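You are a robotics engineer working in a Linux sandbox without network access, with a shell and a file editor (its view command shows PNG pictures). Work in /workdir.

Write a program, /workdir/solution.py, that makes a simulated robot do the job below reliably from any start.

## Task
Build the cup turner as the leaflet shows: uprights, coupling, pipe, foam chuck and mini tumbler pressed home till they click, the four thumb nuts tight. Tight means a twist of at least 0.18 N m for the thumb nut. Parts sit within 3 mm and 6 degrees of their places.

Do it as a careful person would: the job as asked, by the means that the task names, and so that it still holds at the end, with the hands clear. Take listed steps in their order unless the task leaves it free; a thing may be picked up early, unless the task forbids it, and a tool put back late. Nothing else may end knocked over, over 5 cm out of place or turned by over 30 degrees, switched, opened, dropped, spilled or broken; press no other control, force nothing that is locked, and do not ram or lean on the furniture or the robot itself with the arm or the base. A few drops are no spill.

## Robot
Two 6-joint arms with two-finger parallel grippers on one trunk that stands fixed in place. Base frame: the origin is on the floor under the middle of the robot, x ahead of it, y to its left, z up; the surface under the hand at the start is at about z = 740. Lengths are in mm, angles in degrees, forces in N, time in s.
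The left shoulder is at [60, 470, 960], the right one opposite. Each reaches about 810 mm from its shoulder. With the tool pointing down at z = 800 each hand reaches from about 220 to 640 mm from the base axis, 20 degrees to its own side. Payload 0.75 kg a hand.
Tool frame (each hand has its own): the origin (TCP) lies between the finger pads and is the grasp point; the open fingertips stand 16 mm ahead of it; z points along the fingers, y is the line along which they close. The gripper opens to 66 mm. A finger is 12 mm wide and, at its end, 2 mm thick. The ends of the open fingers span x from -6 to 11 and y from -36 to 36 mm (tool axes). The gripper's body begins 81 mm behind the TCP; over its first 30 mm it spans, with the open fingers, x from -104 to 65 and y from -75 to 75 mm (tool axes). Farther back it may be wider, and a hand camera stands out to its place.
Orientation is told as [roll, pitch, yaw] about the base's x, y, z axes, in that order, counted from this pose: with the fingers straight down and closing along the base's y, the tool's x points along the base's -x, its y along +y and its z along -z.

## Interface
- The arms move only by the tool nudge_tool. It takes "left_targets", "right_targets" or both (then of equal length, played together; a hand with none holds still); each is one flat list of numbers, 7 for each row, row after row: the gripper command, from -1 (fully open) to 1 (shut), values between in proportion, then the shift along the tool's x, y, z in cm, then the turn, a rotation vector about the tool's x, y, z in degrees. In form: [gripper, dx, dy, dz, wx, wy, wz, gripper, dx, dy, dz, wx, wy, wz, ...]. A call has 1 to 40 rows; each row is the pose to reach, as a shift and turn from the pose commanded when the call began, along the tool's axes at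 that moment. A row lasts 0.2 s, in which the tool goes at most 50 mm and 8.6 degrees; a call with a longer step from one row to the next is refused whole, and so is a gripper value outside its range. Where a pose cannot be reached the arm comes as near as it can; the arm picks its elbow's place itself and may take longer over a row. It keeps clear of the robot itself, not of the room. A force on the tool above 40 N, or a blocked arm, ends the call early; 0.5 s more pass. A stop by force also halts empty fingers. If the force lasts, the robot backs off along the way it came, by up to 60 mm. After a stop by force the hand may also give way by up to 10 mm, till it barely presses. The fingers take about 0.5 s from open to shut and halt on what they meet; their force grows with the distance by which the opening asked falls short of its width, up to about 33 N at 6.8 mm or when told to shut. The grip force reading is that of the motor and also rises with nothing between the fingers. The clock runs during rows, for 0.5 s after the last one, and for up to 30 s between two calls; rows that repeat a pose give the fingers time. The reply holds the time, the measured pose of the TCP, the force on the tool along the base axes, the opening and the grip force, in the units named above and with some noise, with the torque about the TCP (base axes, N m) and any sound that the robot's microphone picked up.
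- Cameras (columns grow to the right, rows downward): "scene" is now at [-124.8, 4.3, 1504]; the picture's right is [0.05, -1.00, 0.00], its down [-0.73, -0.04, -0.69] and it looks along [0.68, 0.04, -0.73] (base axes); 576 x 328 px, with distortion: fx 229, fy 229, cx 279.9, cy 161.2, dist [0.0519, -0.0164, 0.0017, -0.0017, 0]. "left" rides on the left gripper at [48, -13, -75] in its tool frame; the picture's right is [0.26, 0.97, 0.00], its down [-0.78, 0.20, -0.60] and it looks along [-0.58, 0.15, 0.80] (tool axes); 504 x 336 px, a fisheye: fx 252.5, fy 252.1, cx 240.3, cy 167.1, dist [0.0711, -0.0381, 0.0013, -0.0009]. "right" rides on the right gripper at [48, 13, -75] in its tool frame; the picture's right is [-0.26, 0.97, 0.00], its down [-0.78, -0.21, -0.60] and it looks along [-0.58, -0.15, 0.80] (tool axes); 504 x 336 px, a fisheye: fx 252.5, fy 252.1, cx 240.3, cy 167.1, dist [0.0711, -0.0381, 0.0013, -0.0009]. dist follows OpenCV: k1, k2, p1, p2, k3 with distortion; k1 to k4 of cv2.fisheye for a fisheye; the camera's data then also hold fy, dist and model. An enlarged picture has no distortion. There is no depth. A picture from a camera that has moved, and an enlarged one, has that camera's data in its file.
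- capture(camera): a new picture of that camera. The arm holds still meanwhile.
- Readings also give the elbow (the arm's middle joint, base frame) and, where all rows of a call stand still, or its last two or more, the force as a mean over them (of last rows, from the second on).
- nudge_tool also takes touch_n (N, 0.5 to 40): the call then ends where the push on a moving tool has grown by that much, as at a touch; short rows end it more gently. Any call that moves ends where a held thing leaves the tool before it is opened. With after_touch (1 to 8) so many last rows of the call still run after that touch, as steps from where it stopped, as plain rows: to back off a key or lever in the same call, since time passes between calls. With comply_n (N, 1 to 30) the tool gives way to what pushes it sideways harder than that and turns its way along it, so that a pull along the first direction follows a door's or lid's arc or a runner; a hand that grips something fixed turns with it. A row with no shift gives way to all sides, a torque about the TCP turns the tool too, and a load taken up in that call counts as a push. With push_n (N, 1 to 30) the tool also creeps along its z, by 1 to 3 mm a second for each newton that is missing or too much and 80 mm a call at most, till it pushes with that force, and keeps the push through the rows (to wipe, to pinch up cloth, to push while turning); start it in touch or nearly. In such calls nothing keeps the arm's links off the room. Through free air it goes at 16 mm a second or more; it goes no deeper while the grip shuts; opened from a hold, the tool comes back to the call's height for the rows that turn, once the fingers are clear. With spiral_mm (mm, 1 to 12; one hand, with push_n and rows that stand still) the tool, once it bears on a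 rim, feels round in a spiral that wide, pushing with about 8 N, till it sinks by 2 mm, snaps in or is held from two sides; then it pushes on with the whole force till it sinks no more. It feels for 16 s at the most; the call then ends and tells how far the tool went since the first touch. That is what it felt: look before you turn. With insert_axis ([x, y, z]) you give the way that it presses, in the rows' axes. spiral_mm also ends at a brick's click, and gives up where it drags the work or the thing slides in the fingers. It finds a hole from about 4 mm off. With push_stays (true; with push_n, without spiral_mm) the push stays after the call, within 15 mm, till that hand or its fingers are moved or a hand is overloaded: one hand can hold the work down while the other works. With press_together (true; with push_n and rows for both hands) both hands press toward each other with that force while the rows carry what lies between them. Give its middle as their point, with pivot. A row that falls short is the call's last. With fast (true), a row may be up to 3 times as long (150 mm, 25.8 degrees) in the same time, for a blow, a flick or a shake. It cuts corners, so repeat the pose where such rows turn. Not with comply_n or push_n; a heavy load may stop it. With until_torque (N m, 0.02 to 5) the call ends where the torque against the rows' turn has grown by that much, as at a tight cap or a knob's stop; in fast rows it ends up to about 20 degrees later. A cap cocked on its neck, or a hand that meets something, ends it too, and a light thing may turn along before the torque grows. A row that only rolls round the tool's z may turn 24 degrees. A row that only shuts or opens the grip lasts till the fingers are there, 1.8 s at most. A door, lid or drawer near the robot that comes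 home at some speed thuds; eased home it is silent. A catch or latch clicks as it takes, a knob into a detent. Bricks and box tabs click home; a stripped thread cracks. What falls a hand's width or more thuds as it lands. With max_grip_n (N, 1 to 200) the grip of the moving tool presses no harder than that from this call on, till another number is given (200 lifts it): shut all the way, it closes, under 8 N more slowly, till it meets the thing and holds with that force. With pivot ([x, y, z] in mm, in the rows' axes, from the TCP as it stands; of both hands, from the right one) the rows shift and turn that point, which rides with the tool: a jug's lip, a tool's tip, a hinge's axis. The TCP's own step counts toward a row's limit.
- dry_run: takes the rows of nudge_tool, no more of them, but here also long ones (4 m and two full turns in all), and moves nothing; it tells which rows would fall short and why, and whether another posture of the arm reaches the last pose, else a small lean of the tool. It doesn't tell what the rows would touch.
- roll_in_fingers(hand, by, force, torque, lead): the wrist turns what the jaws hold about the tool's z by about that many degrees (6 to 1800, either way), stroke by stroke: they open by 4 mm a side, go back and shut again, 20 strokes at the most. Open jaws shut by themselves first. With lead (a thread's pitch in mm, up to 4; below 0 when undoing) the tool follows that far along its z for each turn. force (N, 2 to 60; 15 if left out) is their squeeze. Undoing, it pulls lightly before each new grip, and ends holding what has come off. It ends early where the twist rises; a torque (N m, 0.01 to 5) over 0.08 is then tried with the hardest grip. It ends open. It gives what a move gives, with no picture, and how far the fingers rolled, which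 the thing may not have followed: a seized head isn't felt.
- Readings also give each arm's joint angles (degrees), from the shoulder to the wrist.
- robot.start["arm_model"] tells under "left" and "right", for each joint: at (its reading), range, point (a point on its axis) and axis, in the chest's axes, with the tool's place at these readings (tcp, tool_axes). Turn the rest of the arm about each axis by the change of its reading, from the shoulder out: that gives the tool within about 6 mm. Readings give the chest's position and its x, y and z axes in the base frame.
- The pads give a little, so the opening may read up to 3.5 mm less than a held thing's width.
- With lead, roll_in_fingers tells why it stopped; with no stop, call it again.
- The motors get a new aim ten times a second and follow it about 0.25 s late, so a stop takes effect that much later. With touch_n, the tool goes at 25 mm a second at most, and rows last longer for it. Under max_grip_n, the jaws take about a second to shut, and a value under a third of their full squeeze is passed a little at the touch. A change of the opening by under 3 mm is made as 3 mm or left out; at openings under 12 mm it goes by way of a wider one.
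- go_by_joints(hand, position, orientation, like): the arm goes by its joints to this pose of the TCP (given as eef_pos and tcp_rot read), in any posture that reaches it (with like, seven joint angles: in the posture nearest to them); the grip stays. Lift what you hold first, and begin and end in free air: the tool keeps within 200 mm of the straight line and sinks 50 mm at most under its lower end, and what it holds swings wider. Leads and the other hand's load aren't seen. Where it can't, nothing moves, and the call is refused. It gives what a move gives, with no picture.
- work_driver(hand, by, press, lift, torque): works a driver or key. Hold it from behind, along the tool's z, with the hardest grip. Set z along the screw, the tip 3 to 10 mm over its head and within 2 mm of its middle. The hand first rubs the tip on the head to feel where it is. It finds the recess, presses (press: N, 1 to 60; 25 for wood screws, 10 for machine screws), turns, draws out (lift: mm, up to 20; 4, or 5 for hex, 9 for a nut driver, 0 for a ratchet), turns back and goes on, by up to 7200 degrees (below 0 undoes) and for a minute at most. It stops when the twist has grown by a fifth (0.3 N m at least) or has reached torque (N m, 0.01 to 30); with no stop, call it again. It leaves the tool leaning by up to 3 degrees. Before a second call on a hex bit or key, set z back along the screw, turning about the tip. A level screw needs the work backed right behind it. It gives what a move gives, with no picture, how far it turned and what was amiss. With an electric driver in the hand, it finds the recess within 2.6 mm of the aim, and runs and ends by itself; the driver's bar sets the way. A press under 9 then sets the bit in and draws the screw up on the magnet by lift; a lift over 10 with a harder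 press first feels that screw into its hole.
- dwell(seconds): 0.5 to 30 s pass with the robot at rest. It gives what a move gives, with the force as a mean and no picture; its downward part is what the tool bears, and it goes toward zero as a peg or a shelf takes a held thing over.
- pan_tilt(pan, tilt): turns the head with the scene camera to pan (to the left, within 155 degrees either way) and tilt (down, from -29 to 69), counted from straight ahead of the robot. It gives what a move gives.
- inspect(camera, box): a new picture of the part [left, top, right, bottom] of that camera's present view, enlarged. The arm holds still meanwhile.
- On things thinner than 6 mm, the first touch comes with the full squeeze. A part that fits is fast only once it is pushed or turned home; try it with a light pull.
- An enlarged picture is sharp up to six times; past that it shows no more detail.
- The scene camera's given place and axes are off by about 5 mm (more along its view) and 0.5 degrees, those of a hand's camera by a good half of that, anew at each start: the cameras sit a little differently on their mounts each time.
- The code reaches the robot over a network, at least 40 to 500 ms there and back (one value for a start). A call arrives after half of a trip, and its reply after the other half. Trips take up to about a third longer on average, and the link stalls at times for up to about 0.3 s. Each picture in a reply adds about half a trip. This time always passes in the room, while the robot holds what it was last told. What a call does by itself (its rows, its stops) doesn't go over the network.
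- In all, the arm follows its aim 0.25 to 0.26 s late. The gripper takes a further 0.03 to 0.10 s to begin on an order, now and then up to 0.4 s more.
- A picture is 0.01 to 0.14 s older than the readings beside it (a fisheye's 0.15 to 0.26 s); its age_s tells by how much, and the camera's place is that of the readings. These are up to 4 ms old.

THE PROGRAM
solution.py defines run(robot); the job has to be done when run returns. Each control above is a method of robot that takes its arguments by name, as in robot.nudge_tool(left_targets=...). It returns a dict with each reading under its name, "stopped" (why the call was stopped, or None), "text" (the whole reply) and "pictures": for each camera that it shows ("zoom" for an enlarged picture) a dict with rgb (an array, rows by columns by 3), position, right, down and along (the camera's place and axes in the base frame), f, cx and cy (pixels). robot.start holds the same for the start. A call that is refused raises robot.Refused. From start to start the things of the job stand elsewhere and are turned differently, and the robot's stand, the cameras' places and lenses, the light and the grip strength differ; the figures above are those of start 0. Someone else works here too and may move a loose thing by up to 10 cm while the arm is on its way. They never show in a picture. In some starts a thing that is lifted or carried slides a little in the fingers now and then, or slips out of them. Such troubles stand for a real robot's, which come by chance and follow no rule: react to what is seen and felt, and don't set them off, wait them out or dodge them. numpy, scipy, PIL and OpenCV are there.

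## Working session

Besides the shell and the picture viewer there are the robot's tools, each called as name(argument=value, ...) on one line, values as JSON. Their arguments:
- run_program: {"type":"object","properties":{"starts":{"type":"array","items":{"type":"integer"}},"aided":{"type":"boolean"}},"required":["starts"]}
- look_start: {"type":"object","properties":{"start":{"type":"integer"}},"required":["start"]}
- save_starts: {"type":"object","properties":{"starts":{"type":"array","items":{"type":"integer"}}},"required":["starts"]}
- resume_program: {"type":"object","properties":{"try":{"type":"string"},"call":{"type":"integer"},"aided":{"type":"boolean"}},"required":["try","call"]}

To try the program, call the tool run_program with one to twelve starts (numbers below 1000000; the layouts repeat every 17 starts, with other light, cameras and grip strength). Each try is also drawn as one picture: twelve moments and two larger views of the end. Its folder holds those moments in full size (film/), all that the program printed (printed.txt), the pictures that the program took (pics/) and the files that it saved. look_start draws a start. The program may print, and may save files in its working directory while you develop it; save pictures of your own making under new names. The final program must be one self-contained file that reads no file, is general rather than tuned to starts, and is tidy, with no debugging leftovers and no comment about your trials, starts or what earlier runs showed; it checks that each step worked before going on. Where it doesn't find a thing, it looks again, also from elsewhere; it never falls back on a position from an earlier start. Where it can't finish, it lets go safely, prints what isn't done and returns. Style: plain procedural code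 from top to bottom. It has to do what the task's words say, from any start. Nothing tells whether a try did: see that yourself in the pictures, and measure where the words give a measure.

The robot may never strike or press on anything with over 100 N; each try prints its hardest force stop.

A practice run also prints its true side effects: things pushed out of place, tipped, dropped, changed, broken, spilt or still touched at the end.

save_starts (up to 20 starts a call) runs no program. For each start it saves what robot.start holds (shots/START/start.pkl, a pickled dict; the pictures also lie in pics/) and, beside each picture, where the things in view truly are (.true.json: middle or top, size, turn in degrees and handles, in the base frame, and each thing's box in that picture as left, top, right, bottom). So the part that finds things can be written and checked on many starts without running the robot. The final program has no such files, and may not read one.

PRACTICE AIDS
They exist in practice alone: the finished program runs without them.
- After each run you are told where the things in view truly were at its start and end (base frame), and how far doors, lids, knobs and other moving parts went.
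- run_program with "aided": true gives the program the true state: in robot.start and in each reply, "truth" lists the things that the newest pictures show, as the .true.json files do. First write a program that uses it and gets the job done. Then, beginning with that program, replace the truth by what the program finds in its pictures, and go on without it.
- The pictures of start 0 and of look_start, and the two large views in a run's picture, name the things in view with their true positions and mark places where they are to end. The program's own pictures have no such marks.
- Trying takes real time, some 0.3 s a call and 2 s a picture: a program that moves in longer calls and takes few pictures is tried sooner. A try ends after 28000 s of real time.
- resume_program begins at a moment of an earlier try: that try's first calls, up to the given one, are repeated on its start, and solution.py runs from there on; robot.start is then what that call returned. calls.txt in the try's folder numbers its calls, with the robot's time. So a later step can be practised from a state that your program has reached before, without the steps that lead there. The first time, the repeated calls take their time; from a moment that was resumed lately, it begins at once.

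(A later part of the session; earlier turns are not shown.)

```bash
cd /workdir; cat src/i_grips.py src/j_handle.py
```

```text
# ---------------------------------------------------------------- choosing grips

STANDOFF = 45.0
LEEWAY = 0.6 + 0.25 * GRIPPER[:, 3]


def grips_at(point, closing, width, depth, best, spread=180, firm=True, cost=0.0, pad=FINGER_X):
    """Grips that close along an axis at a point, with the fingertips some depth past it. They come from the best
    direction or up to spread degrees beside it; only firm ones will do for fitting the part."""
    grips = []
    for angle, side in itertools.product(range(-min(spread, 165), spread + 1, 15), SIDES):
        ahead = spin(closing, angle) @ best
        R = np.c_[np.cross(side * closing, ahead), side * closing, ahead]
        grips.append(dict(tool=pose(R, point - R @ [pad, 0, FINGER_TIP - depth]), width=width, firm=firm, slack=0, cost=cost + abs(angle) / 60))
    return grips


def clamp_grips(half, height, beside):
    return (grips_at((0, 0, height - 5), X, 2 * half, 3, -Z, 60)
            + grips_at((0, beside, height / 2), X, 2 * half, 4, -Z, firm=False)
            + [grip for y in (beside, 42) for grip in grips_at((0, y, height / 2), Z, height, 4, -Y, 135, False)])


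def upright_grips(half, groove):
    """Across its thickness or, for when it lies flat, at a corner beside the groove or at the tenon."""
    corners = [grips_at((s * (half - 3), 24.7 + groove / 2, AXIS_HEIGHT - 3), Y, 50.6 - groove, 3, -unit(s * X + Z), 15, False, 1) for s in SIDES]
    return (grips_at((0, 0, 57), X, 2 * half, 3, -Z, 45) + grips_at((0, 28, 39), X, 2 * half, 4, -Y, firm=False)
            + corners[0] + corners[1] + grips_at((half - 7, 0, -9), Y, 60, 4, -X, 45, False, 1))


def rod_grips(radius, places, depth, spread=45, **options):
    """Grips across a round part. Those from which the hand's camera faces its open end are better."""
    return [dict(grip, cost=grip["cost"] + 0.3 * k + 3 * (grip["tool"][2, 0] < 0))
            for k, z in enumerate(places) for grip in grips_at((0, 0, z), Y, 2 * radius, depth, X, spread, **options)]


GRIPS = {
    "base": [grip for x, s, (beside, deep) in itertools.product((PIPE_X, MOTOR_X), SIDES, ((0, 11), (-4, 7), (4, 7)))
             for grip in grips_at((x + beside, s * 47.7, BASE_TOP - deep), Y, 34.6, 0, -Z, 45, cost=abs(x) / 4.5 + abs(beside) / 2)]
            + grips_at((-150.7, 0, BASE_TOP - 10), X, 18.6, 2, -Z, 45, cost=28),
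    "cord peg": grips_at((0, 0, 60), Y, 8, 8, -Z, 90) + grips_at((0, 0, 50), Y, 8, 2.5, X, 15, False, 1),
    "drip pan": grips_at((0, 0, 11), Y, 56, 2, -Z, 45) + grips_at((0, 0, 8), Y, 56, 2, Z, 45, False)
                + grips_at((42, 0, 9), Y, 56, 2, -X, 90, False),
    "motor upright": upright_grips(16, 14.1),
    "pipe upright": upright_grips(10, 11.2),
    "motor": grips_at((-14, 0, 11), Z, 22, 5, X, 45) + rod_grips(25, [11], 6, 180, firm=False),
    "motor clamp": clamp_grips(16, 36, 34),
    "pipe clamp": clamp_grips(10, 22, 24),
    "washer": grips_at((0, 0, 1.5), Y, 16.4, 3.5, -Z, 15) + grips_at((0, 0, 1.5), Y, 16.4, 0.3, -Z, 0, cost=2),
    "thumb nut": grips_at((0, 0, 12), Y, 27, 9, -Z, 0, pad=0) + grips_at((0, 0, 12), Y, 27, 3, -Z, firm=False)
                 + grips_at((0, 0, 12), X, 31, 3, -Z, firm=False, cost=1) + grips_at((0, 0, 2), X, 16, 2.2, Z, 60, False, 1),
    "coupling": rod_grips(9, [12], 5) + rod_grips(7.5, [28], 3.5) + rod_grips(9, [12], 3, 180, firm=False),
    "pipe": rod_grips(13.3, [10], 6) + rod_grips(10.7, [122, 140, 100, 45, 174], 6, firm=False),
    "foam chuck": rod_grips(22, [22], 7) + rod_grips(22, [20], 5, 180, firm=False),
    "tumbler": rod_grips(27, [56, 41], 7) + rod_grips(27, [63, 19], 5, 180, firm=False),
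}


# Where along a part two hands can meet to hand it over.
DIVIDES = {"cord peg": (35, 25), "pipe": (92, 66), "thumb nut": (5.6,)}


def symmetries(kind):
    count = SYMMETRY.get(kind, 1)
    turns = turn(Z, np.arange(count) * 360 / count)
    return np.r_[turns, turns @ turn(X, 180, MODELS[kind]["middle"])] if kind in ("cord peg", "washer") else turns


def open_width(grip):
    return min(grip["width"] + 14, 66)


def fits_part(kind, grip):
    """Whether the open gripper can come to a grip without meeting the part itself."""
    centres = apply(grip["tool"] @ shift(np.outer([0, 10, 20, 35], -Z)), gripper_points(open_width(grip)))
    return (distance(MODELS[kind], centres) - GRIPPER[:, 3] > 0.5 * LEEWAY).all()


GRIPS = {kind: [grip for grip in grips if fits_part(kind, grip)] for kind, grips in GRIPS.items()}


def present_grip(thing):
    """The grip as it has turned out. As it is there already, it may come a little closer to all limits than a new one."""
    return dict(thing["grip"], tool=inverse(thing["in hand"]), slack=2)


def tool_costs(hand, tools, grips, way_out, things, divide=None):
    """How awkward it is for a hand to come to the tool pose of each grip and leave by a way, or the reverse; infinite where it can't.
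    Where two hands meet, each keeps to its side of y = divide."""
    openings, slack = np.repeat([(open_width(grip), grip["slack"]) for grip in grips], len(tools) // len(grips), 0).T
    costs = np.zeros(len(tools)) if divide is not None else (angle_between(tools[:, :3, 2], -Z) / 40) ** 2
    room, leeway = np.full(len(tools), 20.0), np.full(len(tools), 4.0)
    checks = [(0, 0), (STANDOFF, 0), (0, 1), (10, 0), (25, 0), (0, 0.01), (0, 0.25), (0, 0.6)]
    k = np.arange(len(tools))
    for back, out in checks:
        if len(k):
            room[k] = np.minimum(room[k], joint_room(joints_for(hand, shift(out * way_out) @ tools[k] @ shift(0, 0, -back))) + slack[k])
            k = k[room[k] > 0]
    for back, out in checks:
        points = GRIPPER[:, :3] + GRIPPER[:, 4:] * Y * (openings[k, None, None] - 10 * bool(out))
        centres = apply(shift(out * way_out) @ tools[k] @ shift(0, 0, -back), points)
        gap = gaps(centres, GRIPPER[:, 3], things, 20)
        if divide is not None:
            gap = np.minimum(gap, np.sign(SHOULDERS[hand][1]) * (centres[..., 1] - divide) - GRIPPER[:, 3])
        leeway[k] = np.minimum(leeway[k], ((gap + slack[k, None]) / LEEWAY).min(1, initial=4))
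        k = k[leeway[k] > 0.9]
    costs[k] += 4 / leeway[k] - 1 + 12 / (room[k] + 3)
    return np.where(np.isin(np.arange(len(tools)), k), costs, np.inf)


def grip_costs(hand, thing, grips, place):
    """For each grip, the least cost of it with the thing at a place, and the tool's pose for that."""
    tools = place["pose"] @ symmetries(thing["kind"]) @ np.array([grip["tool"] for grip in grips])[:, None]
    flat = tools.reshape(-1, 4, 4)
    costs = tool_costs(hand, flat, grips, place["way out"], standing_things(thing), place.get("divide"))
    costs = (costs + np.abs(joints_for(hand, flat) - joints(hand)).max(1) / 300).reshape(tools.shape[:2])
    return costs.min(1) + [grip["cost"] / 2 for grip in grips], tools[np.arange(len(grips)), costs.argmin(1)]


def free_spots(thing):
    """Level places on the table or the base with room for a thing: for both hands, for each, and some more of each sort."""
    base, size = the("base"), np.sort(MODELS[thing["kind"]]["high"] - MODELS[thing["kind"]]["low"])[-1] / 2
    grid = np.array(list(itertools.product(np.arange(world["front"] + size + 20, 700, 12), np.arange(-500, 600, 12), [world["table"]])))
    if size < 20:
        grid = np.r_[grid, apply(base["pose"], list(itertools.product(range(-100, 150, 8), (-53, 53), [BASE_TOP])))]
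    things = standing_things(thing)
    ring = np.c_[arc((0, 0), size + 2, 0, 330, 12), np.full(12, 7.5)]
    grid = grid[gaps(grid[:, None] + np.r_[ring, ring * [0.5, 0.5, 1]], 0, things, 10).min(1) > 3]
    heights = np.array([30, 60, 100, 140.0])
    room = gaps(grid[:, None] + heights[:, None] * Z, 0.5 * heights + 5, things, 20).min(1)
    reaches = np.array([norm((grid - SHOULDERS[hand])[:, :2]) for hand in HANDS]).T
    spots = []
    for limits in ((550, 570), (430, 2000), (2000, 430), (540, 660), (680, 540)) * 3 * bool(len(grid)):
        crowding = np.sum([norm(grid - spot) < 30 for spot in spots], 0)
        spots.append(grid[np.argmin(np.maximum(reaches - limits, 0).max(1) - np.minimum(0.5 * room, 4 * room) + 1e3 * crowding + 0.02 * reaches.sum(1))])
    return spots


def stopovers(thing):
    """Places where a thing can change grips, in lots of rising effort: in the air between the hands, or set down."""
    kind, model = thing["kind"], MODELS[thing["kind"]]
    if kind in DIVIDES and (kind != "thumb nut" or thing["pose"][2, 2] < 0.9):
        yield [{"pose": shift(world["front"] + inward, 0, world["table"] + 200) @ turn(X, a) @ shift(0, 0, -z), "way out": 10 * Z,
                "divide": 0, "cost": 3 - inward / 30} for inward in (90, 40, -10) for a in (90, -90) for z in DIVIDES[kind]]
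    spots = free_spots(thing)
    for rests, some in ((RESTS[kind][:1], spots[:5]), (RESTS[kind][1:], spots[:3]), (RESTS[kind][:1], spots[5:])):
        lot = []
        for spot, R in itertools.product(some, rest_orientations(kind, 30, rests)):
            low = apply(R, model["hull"] - model["middle"])[:, 2].min() - 3 * (kind == "washer")
            lot.append(dict(pose=shift(spot - low * Z) @ R @ shift(-model["middle"]), cost=1, **{"way out": 25 * Z}))
        yield lot


def lying_place(thing):
    return thing.get("stopover") or {"pose": thing["pose"], "way out": thing.get("way out", 25 * Z)}


def easiest_grip(thing):
    """The hand, the grip and the tool's pose with which a thing is best taken where it lies, or None."""
    grips = GRIPS[thing["kind"]]
    costs, tools = zip(*[grip_costs(hand, thing, grips, lying_place(thing)) for hand in HANDS])
    h, g = np.unravel_index(np.argmin(costs), np.shape(costs))
    return (HANDS[h], grips[g], tools[h][g]) if np.isfinite(costs[h][g]) else None


def plan(thing, seat):
    """The next leg of the best way to bring a thing to its seat: a hand, its grip, and the place and tool pose
    at which that hand takes the thing or, if it holds it already, to which it brings it."""
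    holder = next((hand for hand in HANDS if arms[hand]["held"] is thing), None)
    grips = GRIPS[thing["kind"]] + ([present_grip(thing)] if holder else [])
    unfit = np.where([grip["firm"] for grip in grips], 0, np.inf)
    here, places, costs, tools = lying_place(thing), [], [], []
    for lot in itertools.chain([[here, seat]], stopovers(thing)):
        for place in lot:
            options = [grip_costs(hand, thing, grips, place) for hand in HANDS]
            places.append(place), costs.append([option[0] for option in options]), tools.append([option[1] for option in options])
        reach = np.array(costs)
        bring = np.full(reach.shape, np.inf)
        bring[1] = reach[1] + unfit
        for _ in range(4):
            take = (reach + bring.min(0))[..., :len(GRIPS[thing["kind"]])]
            for k, place in enumerate(places[2:], 2):
                onward = take[k].min(1)
                bring[k] = reach[k] + 6 + place["cost"] + (onward[::-1, None] if "divide" in place else onward.min())
        if holder and "divide" not in here:
            h = HANDS.index(holder)
            k = bring[:, h, -1].argmin()
            if np.isfinite(bring[k, h, -1]):
                return holder, grips[-1], places[k], tools[k][h][-1]
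        else:
            take[0, [hand == holder for hand in HANDS]] = np.inf
            h, g = np.unravel_index(take[0].argmin(), take[0].shape)
            if np.isfinite(take[0, h, g]):
                return HANDS[h], grips[g], here, tools[0][h][g]
    raise OutOfReach(f"no grip on the {thing['kind']} leads to its place")


# ---------------------------------------------------------------- handling things

SOFT_GRIPS = {"foam chuck": 36.0}       # the opening to ask for, where the full squeeze would flatten a thing


def level(T):
    return shift(*T[:2, 3], world["table"]) @ turn(Z, heading(T))


def missed(thing, how="is not where it was"):
    thing["misses"].append(middle_of(thing))
    return Lost(f"the {thing['kind']} {how}", thing)


def fit_base(view, doubt=2.0):
    """The pose of the base, with all that is on it, as a view shows it. Where it was found again, a poorer fit will do."""
    base, fits = the("base"), []
    for spread in (doubt, 4 * doubt):
        fits.append(fit_near([aimed_at(view, base, *mounted())], model_of(base), level(base["pose"]),
                             doubt_of((spread, spread, 1.5), (0.4, 0.4, spread / 2.5))))
        if fits[-1]["score"] > 0.42:
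            break
    best = fits[-1] if merit(fits[-1]) > merit(fits[0]) + 0.06 else fits[0]
    if best["score"] < (0.25 if misses_near(base, middle_of(base)) or best["surprise"] < 4 and best is fits[0] else 0.4):
        raise missed(base)
    return best["pose"]


def look_at(hand, thing):
    """Tells from the hand's camera how a loose thing lies."""
    model, middle = MODELS[thing["kind"]], middle_of(thing)
    if thing["kind"] == "base":
        put(thing, fit_base(snap(hand, around(apply(tool_pose(hand), (STANDOFF + 25) * Z), 100)), 3))
        return
    view = snap(hand, outline_of(model, thing["pose"], 12))
    fit = fit_near([aimed_at(view, thing)], model, thing["pose"], thing["doubt"] + doubt_of((2.5, 2.5, 1.0), 1))
    if "stopover" not in thing and (fit["score"] < 0.45 or not thing["sure"]):
        fit = search(view, thing, middle, 15, dict(fit, surprise=fit["surprise"] - 12 * thing["sure"]))
    if fit["score"] < (0.24 if misses_near(thing, middle) or "stopover" in thing else 0.33):
        raise missed(thing)
    thing.update(pose=fit["pose"], doubt=fit["doubt"], sure=True)


def held_outline(hand):
    """Points that bound the held thing, with room for a swing about the pads."""
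    thing = arms[hand]["held"]
    return outline_of(MODELS[thing["kind"]], thing["pose"], 6 + 0.3 * norm(middle_of(thing) - apply(tool_pose(hand), TIP)))


def fit_held(hand, views):
    """Tells how the held thing sits in the fingers, and whether it was seen there at all.
    It is taken to have slid or swung only if that explains the views much better."""
    thing, tool, best = arms[hand]["held"], tool_pose(hand), dict(score=0.2)
    model, pads, views = MODELS[thing["kind"]], apply(tool, TIP - 4 * Z), [aimed_at(view, thing) for view in views]
    stages = [(0, 1, 0, 1), (0, 4, 0.1, 0.6), (0, 9, 0.15, 0.4)] + [(s * angle, 4, 0.15, 0.36) for angle in (25, 50, 75) for s in SIDES]
    for angle, slip, gain, enough in stages:
        if best["score"] < enough:
            guess = turn(tool[:3, 1], angle, pads) @ thing["pose"]
            swing = np.r_[np.radians(np.cross(tool[:3, 1], apply(guess, model["middle"]) - pads)), tool[:3, 1]]
            fit = fit_near(views, model, guess, doubt_of((1.2 * slip, 0.3, 1.2 * slip), (0.8, 0.3, 0.8), tool) + np.outer(swing, swing) * (2 * slip) ** 2)
            best = fit if fit["score"] > best["score"] + gain else best
    if "pose" in best:
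        thing.update({"pose": best["pose"], "in hand": inverse(tool) @ best["pose"]})
    return best["score"] > 0.3


def has_slid(thing, taken):
    return norm(step_between(taken, thing["in hand"], MODELS[thing["kind"]]["middle"]) * [1, 1, 1, 0.6, 0.6, 0.6]) > 5


def holds(hand, kind, grip):
    """Whether the shut fingers stand as far apart as the grip should keep them."""
    return grip["width"] / 2 < arms[hand]["opening"] < grip["width"] + 4 and arms[hand]["squeeze"] > 1.2


def check_hold(hand):
    thing = arms[hand]["held"]
    if not holds(hand, thing["kind"], thing["grip"]):
        arms[hand]["held"] = None
        thing.pop("stopover", None)
        raise Lost(f"the {thing['kind']} slipped out", thing)


def withdraw(hand):
    glide(hand, tool_pose(hand) @ shift(0, 0, -STANDOFF), 80)


def let_go(hand):
    """Opens the fingers a little and draws them back."""
    arms[hand]["held"] = None
    set_opening(hand, max(arms[hand]["gripped"], arms[hand]["opening"]) + 10)
    withdraw(hand)


def take(hand, thing, grip, tool, way_out):
    """Looks at a thing from just before a grip and takes it. Where it lies other than thought, it is only looked at."""
    G = inverse(thing["pose"]) @ tool
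    arms[hand]["grip"] = 1 - open_width(grip) / 33
    travel(hand, tool @ shift(0, 0, -STANDOFF))
    look_at(hand, thing)
    tools = thing["pose"] @ symmetries(thing["kind"]) @ G
    steps = np.array([step_between(tool, T, np.zeros(3)) for T in tools])
    best = np.argmin(norm(steps))
    if norm(steps[best, :3]) > 12 or norm(steps[best, 3:]) > 14:
        return
    tool = tools[best]
    try:
        settle(hand, tool @ shift(0, 0, -18), TIP, tool[:3, 2], 1.5, 3)
        glide(hand, tool, 50)
        settle(hand, tool, TIP, tool[:3, 2], 1.0, 1.0)
    except Setback as setback:
        raise missed(thing, f"was not reached, as {setback}") from setback
    miss = to_vector(inverse(tool_pose(hand)) @ tool)
    set_opening(hand, SOFT_GRIPS.get(thing["kind"], 0))
    if not holds(hand, thing["kind"], grip):
        set_opening(hand, open_width(grip))
        glide(hand, tool @ shift(0, 0, -STANDOFF))
        raise missed(thing, "was missed by the fingers")
    thing.update({"grip": grip, "in hand": from_vector(miss * [1, 0, 1, 0, 1, 0]) @ inverse(tool) @ thing["pose"]})
    arms[hand].update(held=thing, gripped=grip["width"])
    thing.pop("seat", None)
    if thing.pop("stopover", None):
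        let_go(other(hand))
    elif way_out.any():
        glide(hand, shift(way_out) @ tool_pose(hand), 50)
        check_hold(hand)
    thing.pop("way out", None)


def set_down(hand, place, tool):
    """Brings the held thing to a stopover: holds it out for the other hand, or stands it on the ground.
    If it has slid on the way, it stays in the hand."""
    thing = arms[hand]["held"]
    kind, taken = thing["kind"], thing["in hand"]
    travel(hand, shift(place["way out"]) @ tool)
    check_hold(hand)
    seen = fit_held(hand, [snap(hand, held_outline(hand))])
    if "divide" in place:
        thing.update(stopover=dict(place, pose=thing["pose"]), doubt=doubt_of(2, 1))
    elif not has_slid(thing, taken):
        tool = tool @ taken @ inverse(thing["in hand"])
        settle(hand, shift(4 * Z) @ tool, apply(thing["in hand"], MODELS[kind]["middle"]), Z, 1.5, 1.2)
        glide(hand, shift(-Z) @ tool, 20, False)
        let_go(hand)
        thing.update(pose=let_down(kind, thing["pose"], -Z), doubt=doubt_of((1.5, 1.5, 0.5), 3), sure=seen)


def put_away(hand):
    """Sets down what a hand holds, wherever there is room for it."""
    thing = arms[hand]["held"]
    if not thing:
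        return
    for place in itertools.chain.from_iterable(stopovers(thing)):
        (cost,), (tool,) = grip_costs(hand, thing, [present_grip(thing)], place)
        if np.isfinite(cost) and "divide" not in place:
            thing.pop("stopover", None)
            set_down(hand, place, tool)
            if not arms[hand]["held"]:
                return
    raise Setback(f"there is no place to put the {thing['kind']}")


def in_the_way(thing):
    """The loose part that keeps the hands from a thing, if there is one."""
    if any(arm["held"] for arm in arms.values()) or easiest_grip(thing):
        return None
    for part in standing_things(thing, the("base"), *mounted()):
        if part["kind"] in GRIPS and easiest_grip(part):
            place, part["pose"] = part["pose"], None
            freed, part["pose"] = easiest_grip(thing), place
            if freed:
                return part
    return None


def set_aside(part):
    hand, grip, tool = easiest_grip(part)
    make_room(hand)
    take(hand, part, grip, tool, 25 * Z)
    put_away(hand)


def bring(thing, seat):
    """Gets a thing into a hand with a grip that fits its seat; gives the hand and its pose at the seat."""
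    for _ in range(14):
        if part := in_the_way(thing):
            set_aside(part)
            continue
        hand, grip, place, tool = plan(thing, seat)
        if "stopover" not in thing:
            make_room(hand)
        if place is seat:
            return hand, tool
        if arms[hand]["held"] is thing:
            set_down(hand, place, tool)
        else:
            take(hand, thing, grip, tool, place["way out"])
    raise Setback(f"the {thing['kind']} could not be brought to its place")


def make_room(hand):
    if not arms[other(hand)]["held"]:
        park(other(hand))
```

```bash
cd /workdir; cat src/k_base.py src/l_fit.py src/m_run.py
```

```text
# ---------------------------------------------------------------- moving the base to where both hands reach it

# Distances from a shoulder that are easy and just possible for fitting a part, and the cost of handing it over.
REACHES = {"thumb nut": (535, 570, 1), "washer": (550, 615, 20), "cord peg": (570, 720, 3), "pipe": (570, 700, 3)}
SLIDING_COST = 5.0
BASE_RIM = np.array([(x, y, 5.0) for x in np.linspace(-160, 160, 23) for y in np.linspace(-65, 65, 9) if abs(x) == 160 or abs(y) == 65])


def on_table(x, y, angle):
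    x, y, angle = np.broadcast_arrays(x, y, angle)
    return pose(spin(Z, angle), np.stack([x, y, np.full(x.shape, world["table"])], -1))


def crowding(places):
    """How much the base would be in the way of other things at each of some places; parts matter less than the rest.
    Its pan end had better not stand out over the table's edge."""
    things = standing_things(the("base"), *mounted())
    fixed = [thing for thing in things if thing["kind"] in ("leaflet", *TRAYS)]
    rim = apply(places, BASE_RIM)
    return (sum(weight * (12 - gaps(rim, 0, some, 12, False).min(-1)) for weight, some in ((4, fixed), (1, things)))
            + np.maximum(TRUNK_FRONT + 20 - rim[..., 0].min(-1), 0) + 0.03 * np.maximum(world["front"] - apply(places, 160 * X)[..., 0], 0))


def reach_cost(seat, places):
    """How awkward a seat is to reach with the base at each of some places, for the hand beside the part's tray or the other one."""
    kind = seat["kind"]
    easy, farthest, handover = REACHES.get(kind, (560, 680, 20))
    costs = []
    for hand in HANDS:
        away = norm((apply(places @ seat["place"], MODELS[kind]["middle"] * (kind != "pipe" or hand == "right")) - SHOULDERS[hand])[:, :2])
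        costs.append(7 * (np.maximum(away - easy, 0) / (farthest - easy)) ** 2 + 20 * (away > farthest)
                     + handover * all(kind != stocked for stocked, _ in TRAYS[hand + " tray"]))
    shunned = [20 * (norm(places[:, :2, 3] - spot) < 20) for spot in seat["shunned"]]
    return np.min(costs, 0) + np.sum(shunned, 0)


def station(seats):
    """Where the base is best for the first of the seats still to fill, given that sliding it is an effort too.
    It stands across the robot, with its motor end on the left."""
    x, y = np.array(list(itertools.product(world["front"] + np.arange(62, 140, 8), np.arange(-200, 300, 6)))).T
    places = np.r_[[the("base")["pose"]], on_table(x, y, -90)]
    crowded = crowding(places)
    drawbacks = 0.1 * crowded + 20 * (crowded > 35)
    drawbacks[0] = min(drawbacks[0], 0.3) + 50 * (abs(wrapped(heading(places[0]) + 90)) > 8 or places[0, 0, 3] < world["front"] + 50)
    total = np.zeros(len(places))
    for seat in reversed(seats):
        total = reach_cost(seat, places) + drawbacks + 0.002 * places[:, 0, 3] + np.minimum(total, total.min() + SLIDING_COST)
    return places[np.argmin(total + SLIDING_COST * (np.arange(len(places)) > 0))]


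def base_route(goal):
    """Places that lead the base to its goal: it slides, turns where there is room, and slides again."""
    start = the("base")["pose"]
    angle = wrapped(heading(goal) - heading(start))
    ends = np.array([[*start[:2, 3], heading(start)], [*goal[:2, 3], heading(start)]])
    routes = []
    for by in (angle, angle - 360 * np.sign(angle)):
        last = ends[1] + [0, 0, by]
        routes.append([ends[0], last])
        for x, y in itertools.product(goal[0, 3] + np.arange(0, 151, 50), goal[1, 3] + np.arange(-90, 91, 30)):
            routes.append([ends[0], [x, y, ends[0, 2]], [x, y, last[2]], last])
    paths = [np.vstack([np.linspace(a, b, int(norm(np.subtract(b, a) * [1, 1, 2]) / 12) + 2) for a, b in itertools.pairwise(route)]) for route in routes]
    stretch = [np.maximum(np.min([norm(path[:, :2] - shoulder[:2]) for shoulder in SHOULDERS.values()], 0) - 510, 0) for path in paths]
    costs = [len(path) + crowding(on_table(*path.T)).sum() + beyond[1:] @ np.abs(np.diff(path[:, 2])) / 400 for path, beyond in zip(paths, stretch)]
    return on_table(*paths[np.argmin(costs)].T)


def base_grips():
    """Grips on the walls of the base's mortises, on the uprights that stand in it and on the clamps that are screwed to them."""
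    nuts = sum(part["kind"] == "thumb nut" for part in mounted())
    fast = ["motor upright", "pipe upright"] + ["motor clamp", "pipe clamp"][:nuts // 2]
    return GRIPS["base"] + [dict(grip, tool=part["on base"] @ grip["tool"]) for part in mounted() if part["kind"] in fast
                            for grip in GRIPS[part["kind"]] if grip["firm"]]


def reachable_count(hand, tools):
    """How many of the tool poses, from the first on, an arm can pass through in one go."""
    q = joints_for(hand, tools)
    fine = (joint_room(q) > 2) & np.r_[True, np.abs(np.diff(q, axis=0)).max(1) < 25]
    fine &= arm_gaps(hand, q, 40, standing_things(the("base"), *mounted()), None, 6).min(1) > 3
    return np.argmin(np.r_[fine, False])


def move_base(seats):
    """Brings the base to its station, grip by grip. While it is light it is carried, later it is slid."""
    base = the("base")
    lift = shift(0, 0, 15 if len(mounted()) < 4 else 2)
    if base["lost"]:
        raise Setback("the base was not found")
    for _ in range(10):
        put(base, level(base["pose"]))
        goal = station(seats)
        if norm(step_between(base["pose"], goal, np.zeros(3)) * [1, 1, 1, 2, 2, 2]) < 7:
            return
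        for hand in HANDS:
            put_away(hand)
        route, grips, options = base_route(goal), base_grips(), []
        tools = np.array([grip["tool"] for grip in grips])
        for hand in HANDS:
            costs = tool_costs(hand, base["pose"] @ tools, grips, np.zeros(3), standing_things(base))
            options += [(cost + grip["cost"] - 30 * reachable_count(hand, lift @ route @ grip["tool"]) / len(route), hand, grip)
                        for cost, grip in zip(costs, grips) if np.isfinite(cost)]
        if not options:
            raise Setback("no hand reaches the base")
        _, hand, grip = min(options, key=lambda option: option[0])
        make_room(hand)
        take(hand, base, grip, base["pose"] @ grip["tool"], np.zeros(3))
        if arms[hand]["held"]:
            tools = route @ inverse(base["in hand"])
            tools = tools[:max(reachable_count(hand, lift @ tools), 1)]
            glide(hand, lift @ tool_pose(hand), 40, False)
            follow(hand, np.vstack([joints(hand), joints_for(hand, lift @ tools[1:])]), 100, False)
            glide(hand, tools[-1], 30, False)
            let_go(hand)
            look_at(hand, base)
    raise Setback("the base could not be brought within reach")


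# ---------------------------------------------------------------- fitting parts

AXIS_Z = BASE_TOP + AXIS_HEIGHT
DOWNWARD, ENDWISE = -Z, -X
HOLDING_DOWN, TIGHT = 20.0, 0.33
BRACING_SPOTS = {"left": [(MOTOR_X, 0, AXIS_Z + 36), (-151, 52, BASE_TOP), (-151, -52, BASE_TOP)],
                 "right": [(x, s * 52, BASE_TOP) for x in (90, 120, 152) for s in SIDES]}


def seat_pose(seat):
    return the("base")["pose"] @ seat["place"]


def seat_way(seat):
    return the("base")["pose"][:3, :3] @ seat["way"]


def seated(thing, seat):
    """Of the poses in which a thing sits in its seat, the one nearest to its own."""
    options = seat_pose(seat) @ symmetries(thing["kind"])
    best = options[norm(to_vector(options @ inverse(thing["pose"]))[:, 3:]).argmin()]
    if SYMMETRY.get(thing["kind"], 1) > 2:
        return pose(aligning(thing["pose"][:3, 2], best[:3, 2])[:3, :3] @ thing["pose"][:3, :3], best[:3, 3])
    return best


def way_out_of(seat):
    return -(seat["depth"] + 2.5 - seat["short"]) * seat_way(seat) + 14 * Z


def entered(thing, seat):
    """Whether a thing is past the mouth of its seat."""
    miss, way = step_between(thing["pose"], seated(thing, seat), np.zeros(3)), seat_way(seat)
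    return -8 < miss[:3] @ way < seat["depth"] - 1 and norm(np.cross(miss[:3], way)) < 4 and norm(miss[3:]) < 10


def clicks_owed():
    """How many of the push fits on the base have not clicked, or have popped out since."""
    return sum(part["seat"]["click"] for part in mounted()) - world["clicks"] + world["pops"]


def look_at_seat(hand, seat):
    """Tells how the held thing stands to its seat, and whether it was seen. For long things the scene camera helps."""
    points = np.r_[held_outline(hand), around(seat_pose(seat)[:3, 3] - seat["depth"] * seat_way(seat), 50)]
    views = [snap(hand, points)]
    put(the("base"), fit_base(views[0]))
    if MODELS[seat["kind"]]["radius"] > 50:
        view = snap("scene", np.r_[points, outline_of(MODELS["base"], the("base")["pose"], 0)])
        views.append(dict(view, camera=the("base")["pose"] @ inverse(fit_base(view)) @ view["camera"]))
    return fit_held(hand, views)


def line_up(hand, seat):
    """Brings the held thing to the mouth of its seat; gives the tool's pose at the seat and the tool's point that leads."""
    thing = arms[hand]["held"]
    inside, taken = entered(thing, seat), thing["in hand"]
    for _ in range(4):
        check_hold(hand)
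        if not look_at_seat(hand, seat) and not inside and "doubted" not in thing:
            thing.update(doubted=True, grip=dict(thing["grip"], firm=False))
            raise Setback(f"the {thing['kind']} is not seen in the fingers")
        way, askew = seat_way(seat), turn(the("base")["pose"][:3, 1], -seat["lean"], seat_pose(seat)[:3, 3])
        goal = askew @ seated(thing, seat) @ inverse(thing["in hand"])
        mouth, lead = shift(-(seat["depth"] + 2.5) * way) @ goal, apply(inverse(goal), seat_pose(seat)[:3, 3])
        miss = step_between(tool_pose(hand), mouth, lead)
        if has_slid(thing, taken) and np.isinf(tool_costs(hand, goal[None], [present_grip(thing)], way_out_of(seat), standing_things())[0]):
            raise Setback(f"the {thing['kind']} has slid in the fingers")
        if inside or norm(np.cross(miss[:3], way)) < 1.5 * seat["play"] and abs(miss[:3] @ way) < 3 and norm(miss[3:]) < 2:
            break
        if norm(miss[:2]) > 5 or norm(miss[3:]) > 5:
            glide(hand, shift(8 * Z) @ mouth, 60)
        settle(hand, mouth, lead, way, seat["play"], 1.8)
    return goal, lead


def push_through(hand, path, lead, force, helper):
    """Goes through rows of joint angles while the leading point pushes with a force. A helping hand pushes back."""
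    aims = aims_for(hand, path)[0] + strain(hand, lead, force)
    aims = {hand: np.vstack([aims, aims[-1]])}
    if helper and force.any():
        aims[helper] = [push_aim(helper, TIP, -0.7 * force - HOLDING_DOWN * Z)]
    send(aims)


def work_in(hand, seat, goal, lead, helper):
    """Goes along the seat's way in short steps till the part is down or clicks. Where it is held up, it pushes harder,
    and at the mouth it feels round. Gives the distance left."""
    way, force, stuck, held = seat_way(seat), 0, False, arms[hand]["held"]
    end, most = (-8, 28) if seat["click"] else (seat["short"], 8)
    left = step_between(tool_pose(hand), goal, lead)[:3] @ way
    while left > end and force <= most and -arms[hand]["force"] @ way < 33 and clicks_owed() > -bool(held):
        stride = 2.5 if stuck else 10 if 13 < left < seat["depth"] - 5 and force <= 4 else 5
        target = shift(-max(left - stride, min(end - 3, left - 2)) * way) @ goal
        push_through(hand, paced(hand, straight_line(hand, tool_pose(hand), target), 30), lead, force * way, helper)
        before, left = left, step_between(tool_pose(hand), goal, lead)[:3] @ way
        stuck = before - left < 0.3 * stride
        force += 4 * stuck
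        if stuck and held and left > max(seat["depth"] - 5, end) and force <= 16:
            ring = np.c_[arc((0, 0), min(1 + force / 4, 4), 0, 396, 12), np.zeros(12)] @ aligning(Z, way)[:3, :3].T
            push_through(hand, joints_for(hand, shift(np.r_[ring, [0 * way]] + (1 - left) * way) @ goal), lead, force * way, helper)
            left = step_between(tool_pose(hand), goal, lead)[:3] @ way
    send({hand: [resting_aim(hand, joints(hand))] * 2 for hand in (hand, helper or hand)})
    return left


def screw_on(hand):
    """Runs the gripped nut down in strokes of the wrist, then tightens it in short steps till the wrist bears enough twist."""
    arm = arms[hand]
    down = arm["read"][5] < 130 and roll(hand, 20, 0, 6, until_torque=0.1)
    for _ in range(28):
        if arm["opening"] < 20:
            raise Setback("the fingers have lost the thumb nut")
        if arm["read"][5] > (150 if down else 100):
            roll(hand, -60 if down else -60 * ((arm["read"][5] + 165) // 60), 41)
        if not down:
            down = roll(hand, 150 - arm["read"][5], 0, until_torque=0.1)
            continue
        roll(hand, np.clip(100 * (TIGHT + arm["twist"]), 4, 10), 0, 4)
        if -arm["twist"] > TIGHT:
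            return
    raise Setback("the thumb nut does not get tight")


def poise(hand, spots, way, beside):
    """Brings shut fingers before one of some spots of the build, the first if it can, clear of the other arm in some postures.
    Gives the tool's pose with its tip on the spot."""
    tools = shift(apply(the("base")["pose"], spots))[:, None] @ leaning_tools() @ shift(-TIP)
    costs = (np.minimum(np.arange(len(spots)), 1)[:, None] + (angle_between(tools[..., :3, 2], -Z) / 30) ** 2 + 4 * np.abs(tools[..., 2, 1])).ravel()
    tools = tools.reshape(-1, 4, 4)
    q = joints_for(hand, shift(-7 * way) @ tools)
    k = np.flatnonzero(np.minimum(joint_room(q), joint_room(joints_for(hand, shift(-12 * way) @ tools @ shift(0, 0, -STANDOFF)))) > 4)
    room = np.min([(arm_gaps(hand, q[k], 0, standing_things(), None, 25, posture) / np.r_[LEEWAY, [8] * 7]).min(1, initial=3)
                   for posture in beside], 0) if len(k) else [0]
    if max(room) < 0.9:
        raise OutOfReach(f"the {hand} hand finds no place to press on")
    tool = tools[k[np.argmin(costs[k] + np.abs(q[k] - joints(hand)).max(1) / 200 + 6 / np.maximum(room, 1e-3))]]
    arms[hand]["gripped"] = 0
    set_opening(hand, 1.5)
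    travel(hand, shift(-12 * way) @ tool @ shift(0, 0, -STANDOFF))
    glide(hand, shift(-12 * way) @ tool, 60)
    return tool


def hold_down(hand, beside):
    glide(hand, shift(-2 * Z) @ poise(hand, BRACING_SPOTS[hand], -Z, beside), 30, False)
    for share in (0.4, 1):
        send({hand: [push_aim(hand, TIP, -share * HOLDING_DOWN * Z)] * 2})


def nearer_hand(point):
    return min(HANDS, key=lambda hand: norm((point - SHOULDERS[hand])[:2]))


def press_home(seat):
    """Presses with the fingertips on what stands out farthest over a push fit."""
    way, spots = seat_way(seat), []
    for aside in (0 * Y, 31 * Y, -31 * Y) if seat["way"] is DOWNWARD else (0 * Z, 9 * Z):
        line = seat["place"][:3, 3] + aside - np.outer(np.arange(260, 0, -0.5), seat["way"])
        spots.append(line[np.argmax(gaps(apply(the("base")["pose"], line), 0, mounted(), 2, False) < 0)])
    hand = nearer_hand(apply(the("base")["pose"], spots[0]))
    helper = other(hand) if seat["way"] is ENDWISE else None
    make_room(hand)
    tool = poise(hand, spots, way, [joints(other(hand))])
    if helper:
        hold_down(helper, [joints(hand), joints_for(hand, tool)])
    work_in(hand, dict(seat, depth=0), shift(min(seat["depth"] / 3, 12) * way) @ tool, TIP, helper)
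    glide(hand, shift(-12 * way) @ tool, 50)
    withdraw(hand)
    if helper:
        withdraw(helper)


def attach(thing, T):
    thing["on base"] = inverse(the("base")["pose"]) @ T
    put(the("base"), the("base")["pose"])


def fit_part(thing, seat):
    """Brings a thing into its seat and lets go; a nut is screwed tight first."""
    hand, tool = bring(thing, {"pose": shift(-seat["short"] * seat_way(seat)) @ seat_pose(seat), "way out": way_out_of(seat)})
    before = shift(way_out_of(seat)) @ tool
    if not entered(thing, seat):
        travel(hand, before)
    helper = other(hand) if seat["way"] is ENDWISE else None
    if helper:
        hold_down(helper, joints_for(hand, np.array([tool, before])))
    goal, lead = line_up(hand, seat)
    left = work_in(hand, seat, goal, lead, helper)
    check_hold(hand)
    clicked = clicks_owed() < 0
    if not clicked and left > max(seat["short"] + 5, 0.4 * seat["depth"]):
        glide(hand, shift(-(seat["depth"] + 6) * seat_way(seat)) @ goal, 40)
        raise Setback(f"the {thing['kind']} did not go in")
    arms[hand]["held"] = None
    thing.update(seat=seat, slack=thing["kind"] == "thumb nut")
    attach(thing, shift(-max(left, 3) * seat_way(seat) * (seat["click"] and not clicked)) @ seated(thing, seat))
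    if thing["slack"]:
        screw_on(hand)
        thing["slack"] = False
    let_go(hand)
    if helper:
        withdraw(helper)


def look_in_seat(thing, seat):
    """Fits a thing that was let go in its seat: from where the hand is and, if it isn't seen there, from two more sides."""
    model, way, sights, best = MODELS[thing["kind"]], seat_way(seat), [], dict(NO_FIT, pose=thing["pose"])
    hand = min(HANDS, key=lambda hand: norm(tool_pose(hand)[:3, 3] - middle_of(thing)))
    for again in range(3):
        if again or norm(tool_pose(hand)[:3, 3] - middle_of(thing)) > model["radius"] + 90:
            hand = nearer_hand(middle_of(thing))
            make_room(hand)
            T, q = viewpoints(hand, middle_of(thing), 170 + model["radius"], 25)
            along = (T @ arms[hand]["mount"])[:, :3, 2]
            novelty = np.min([np.minimum(angle_between(along, sight), 40) for sight in [way, *sights]], 0)
            travel(hand, T[np.argmax(novelty - np.abs(q - joints(hand)).max(1) / 10)])
        view = snap(hand, outline_of(model, thing["pose"], 40))
        sights.append(view["camera"][:3, 2])
        put(the("base"), fit_base(view))
        doubt = doubt_of((0.7, 0.7, 2.5), (2, 2, 20 if thing["kind"] == "thumb nut" else 2), aligning(Z, way))
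        fit = fit_near([aimed_at(view, thing)], model, seated(thing, seat), doubt)
        miss = step_between(seated(thing, seat), fit["pose"], model["middle"])
        if fit["score"] > 0.27 and miss[:3] @ way > -2.6 and norm(np.cross(miss[:3], way)) < 2.6 and norm(miss[3:]) < 5:
            return dict(fit, pose=shift(-(miss[:3] @ way) * way) @ fit["pose"], sits=True)
        best = max(best, fit, key=merit)
    return dict(best, sits=False)


def spare(seat):
    """The part for a seat: the one that is there or in a hand already, else the one that has given the least trouble."""
    parts = [thing for thing in world["things"] if thing["kind"] == seat["kind"] and thing.get("seat", seat) is seat]
    return min(parts, key=lambda part: ("seat" not in part, all(arm["held"] is not part for arm in arms.values()), part["lost"], len(part["misses"])))


def mount(seat):
    """Fits the part of a seat and checks it. If it is not home, it is left to be taken again."""
    thing = spare(seat)
    for needed in (thing, the("base")):
        if needed["lost"]:
            raise Setback(f"the {needed['kind']} was not found")
    if "on base" not in thing:
        fit_part(thing, seat)
    for push_fit in [seat] * seat["click"] + [part["seat"] for part in mounted() if part["seat"]["click"]][:3]:
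        if clicks_owed() > 0:
            press_home(push_fit)
    if seat["click"] and clicks_owed() <= 0:
        attach(thing, seated(thing, seat))
        return
    fit = look_in_seat(thing, seat)
    if fit["sits"] and not seat["click"] and not thing["slack"]:
        attach(thing, fit["pose"])
        return
    del thing["on base"]
    threaded = thing["kind"] == "thumb nut" and entered(dict(thing, pose=fit["pose"]), seat)
    thing.update({"pose": fit["pose"], "doubt": doubt_of(2, 2), "way out": -(seat["depth"] + 6) * seat_way(seat) * (not threaded)})
    raise Setback(f"the {thing['kind']} is not home") if fit["score"] > 0.27 else missed(thing)


# ---------------------------------------------------------------- the job

def new_seat(kind, place, depth, way=DOWNWARD, click=False, play=0.7, short=0.8, lean=0.0):
    """Where a part goes on the base. It goes in along a way for some depth, with some play, and is let go a little short.
    A lean holds its far end up meanwhile."""
    return dict(kind=kind, place=place, depth=depth, way=way, click=click, play=play, short=short, lean=lean, shunned=[])


def clamped(x, clamp, height, stud):
    """The seats of a clamp, its washers and its nuts."""
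    return ([new_seat(clamp, shift(x, 0, AXIS_Z), stud)]
            + [new_seat("washer", shift(x, s * STUD_Y, AXIS_Z + height), stud - height, short=4) for s in SIDES]
            + [new_seat("thumb nut", shift(x, s * STUD_Y, AXIS_Z + height + 3), stud - height - 3, short=6) for s in SIDES])


SEATS = [
    *[new_seat("cord peg", shift(PEG_X, s * PEG_Y, 6.7), BASE_TOP - 6.7) for s in SIDES],
    new_seat("drip pan", shift(PAN_X, 0, BASE_TOP), 4, play=1),
    new_seat("motor upright", shift(MOTOR_X, 0, BASE_TOP), TENON, click=True),
    new_seat("pipe upright", shift(PIPE_X, 0, BASE_TOP), TENON, click=True),
    new_seat("motor", shift(MOTOR_X - 11, 0, AXIS_Z) @ LYING, 25),
    *clamped(MOTOR_X, "motor clamp", 36, 53),
    new_seat("coupling", shift(-107, 0, AXIS_Z - 0.7) @ LYING, 13, ENDWISE, True),
    new_seat("pipe", shift(-87, 0, AXIS_Z - 0.7) @ LYING, 13, ENDWISE, True, lean=2),
    *clamped(PIPE_X, "pipe clamp", 22, 39),
    new_seat("foam chuck", shift(68.5, 0, AXIS_Z) @ LYING, 30, ENDWISE, True, 1),
    new_seat("tumbler", shift(35.5, 0, AXIS_Z) @ LYING, 77, ENDWISE, True, 1),
]


def survey():
    world["things"].clear()
    survey_table()
    calibrate()
    survey_parts()


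def draw_back(hand):
    """Takes the strain off an arm. Unless it has a part in its fingers, it lets go and leaves what it is close to."""
    arm = arms[hand]
    stay(hand, relaxed=True)
    if arm["held"] and arm["held"]["kind"] != "base":
        with contextlib.suppress(Lost):
            check_hold(hand)
            return
    if arm["held"] or arm["opening"] > max(33 * (1 - arm["grip"]) + 1.5, 4):
        let_go(hand)
    elif arm_gaps(hand, joints(hand)[None], arm["opening"], standing_things()).min() < 8:
        glide(hand, tool_pose(hand) @ shift(0, 0, -25), 60)


def regroup():
    """After a setback: frees the hands and looks for what is lost."""
    for hand in HANDS:
        with contextlib.suppress(Setback):
            draw_back(hand)
    if any(thing["lost"] for thing in world["things"]) or not any(arm["held"] for arm in arms.values()):
        for hand in HANDS:
            park(hand)
    if any(thing["lost"] for thing in world["things"]) and len(world["table shade"]) > 2:
        for kind in TRAYS:
            check_tray(the(kind))
        find_lost()


def persist(step, *arguments, tries=8):
    for attempt in range(tries):
        try:
            if attempt:
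                regroup()
            return step(*arguments)
        except Setback as setback:
            print(f"Setback: {setback}.")
    raise Setback(f"it failed {tries} times")


def next_step(seats):
    """Fills the first of the seats. A place of the base from which that proves out of reach is shunned from then on."""
    if "seat" not in spare(seats[0]):
        move_base(seats)
    try:
        mount(seats[0])
    except OutOfReach:
        seats[0]["shunned"].append(the("base")["pose"][:2, 3])
        raise


def run(robot):
    undone = list(SEATS)
    try:
        wake(robot)
        persist(survey, tries=3)
        while undone:
            persist(next_step, undone)
            undone.pop(0)
    except (Setback, robot.Refused) as reason:
        print(f"Giving up, as {reason}.")
    for step, hand in itertools.product((draw_back, put_away, park), HANDS):
        with contextlib.suppress(Setback, robot.Refused):
            step(hand)
    if undone or clicks_owed() > 0:
        print("Not done:", ", ".join(seat["kind"] for seat in undone) or "a push fit has not clicked")
    else:
        print("The cup turner is built.")
```

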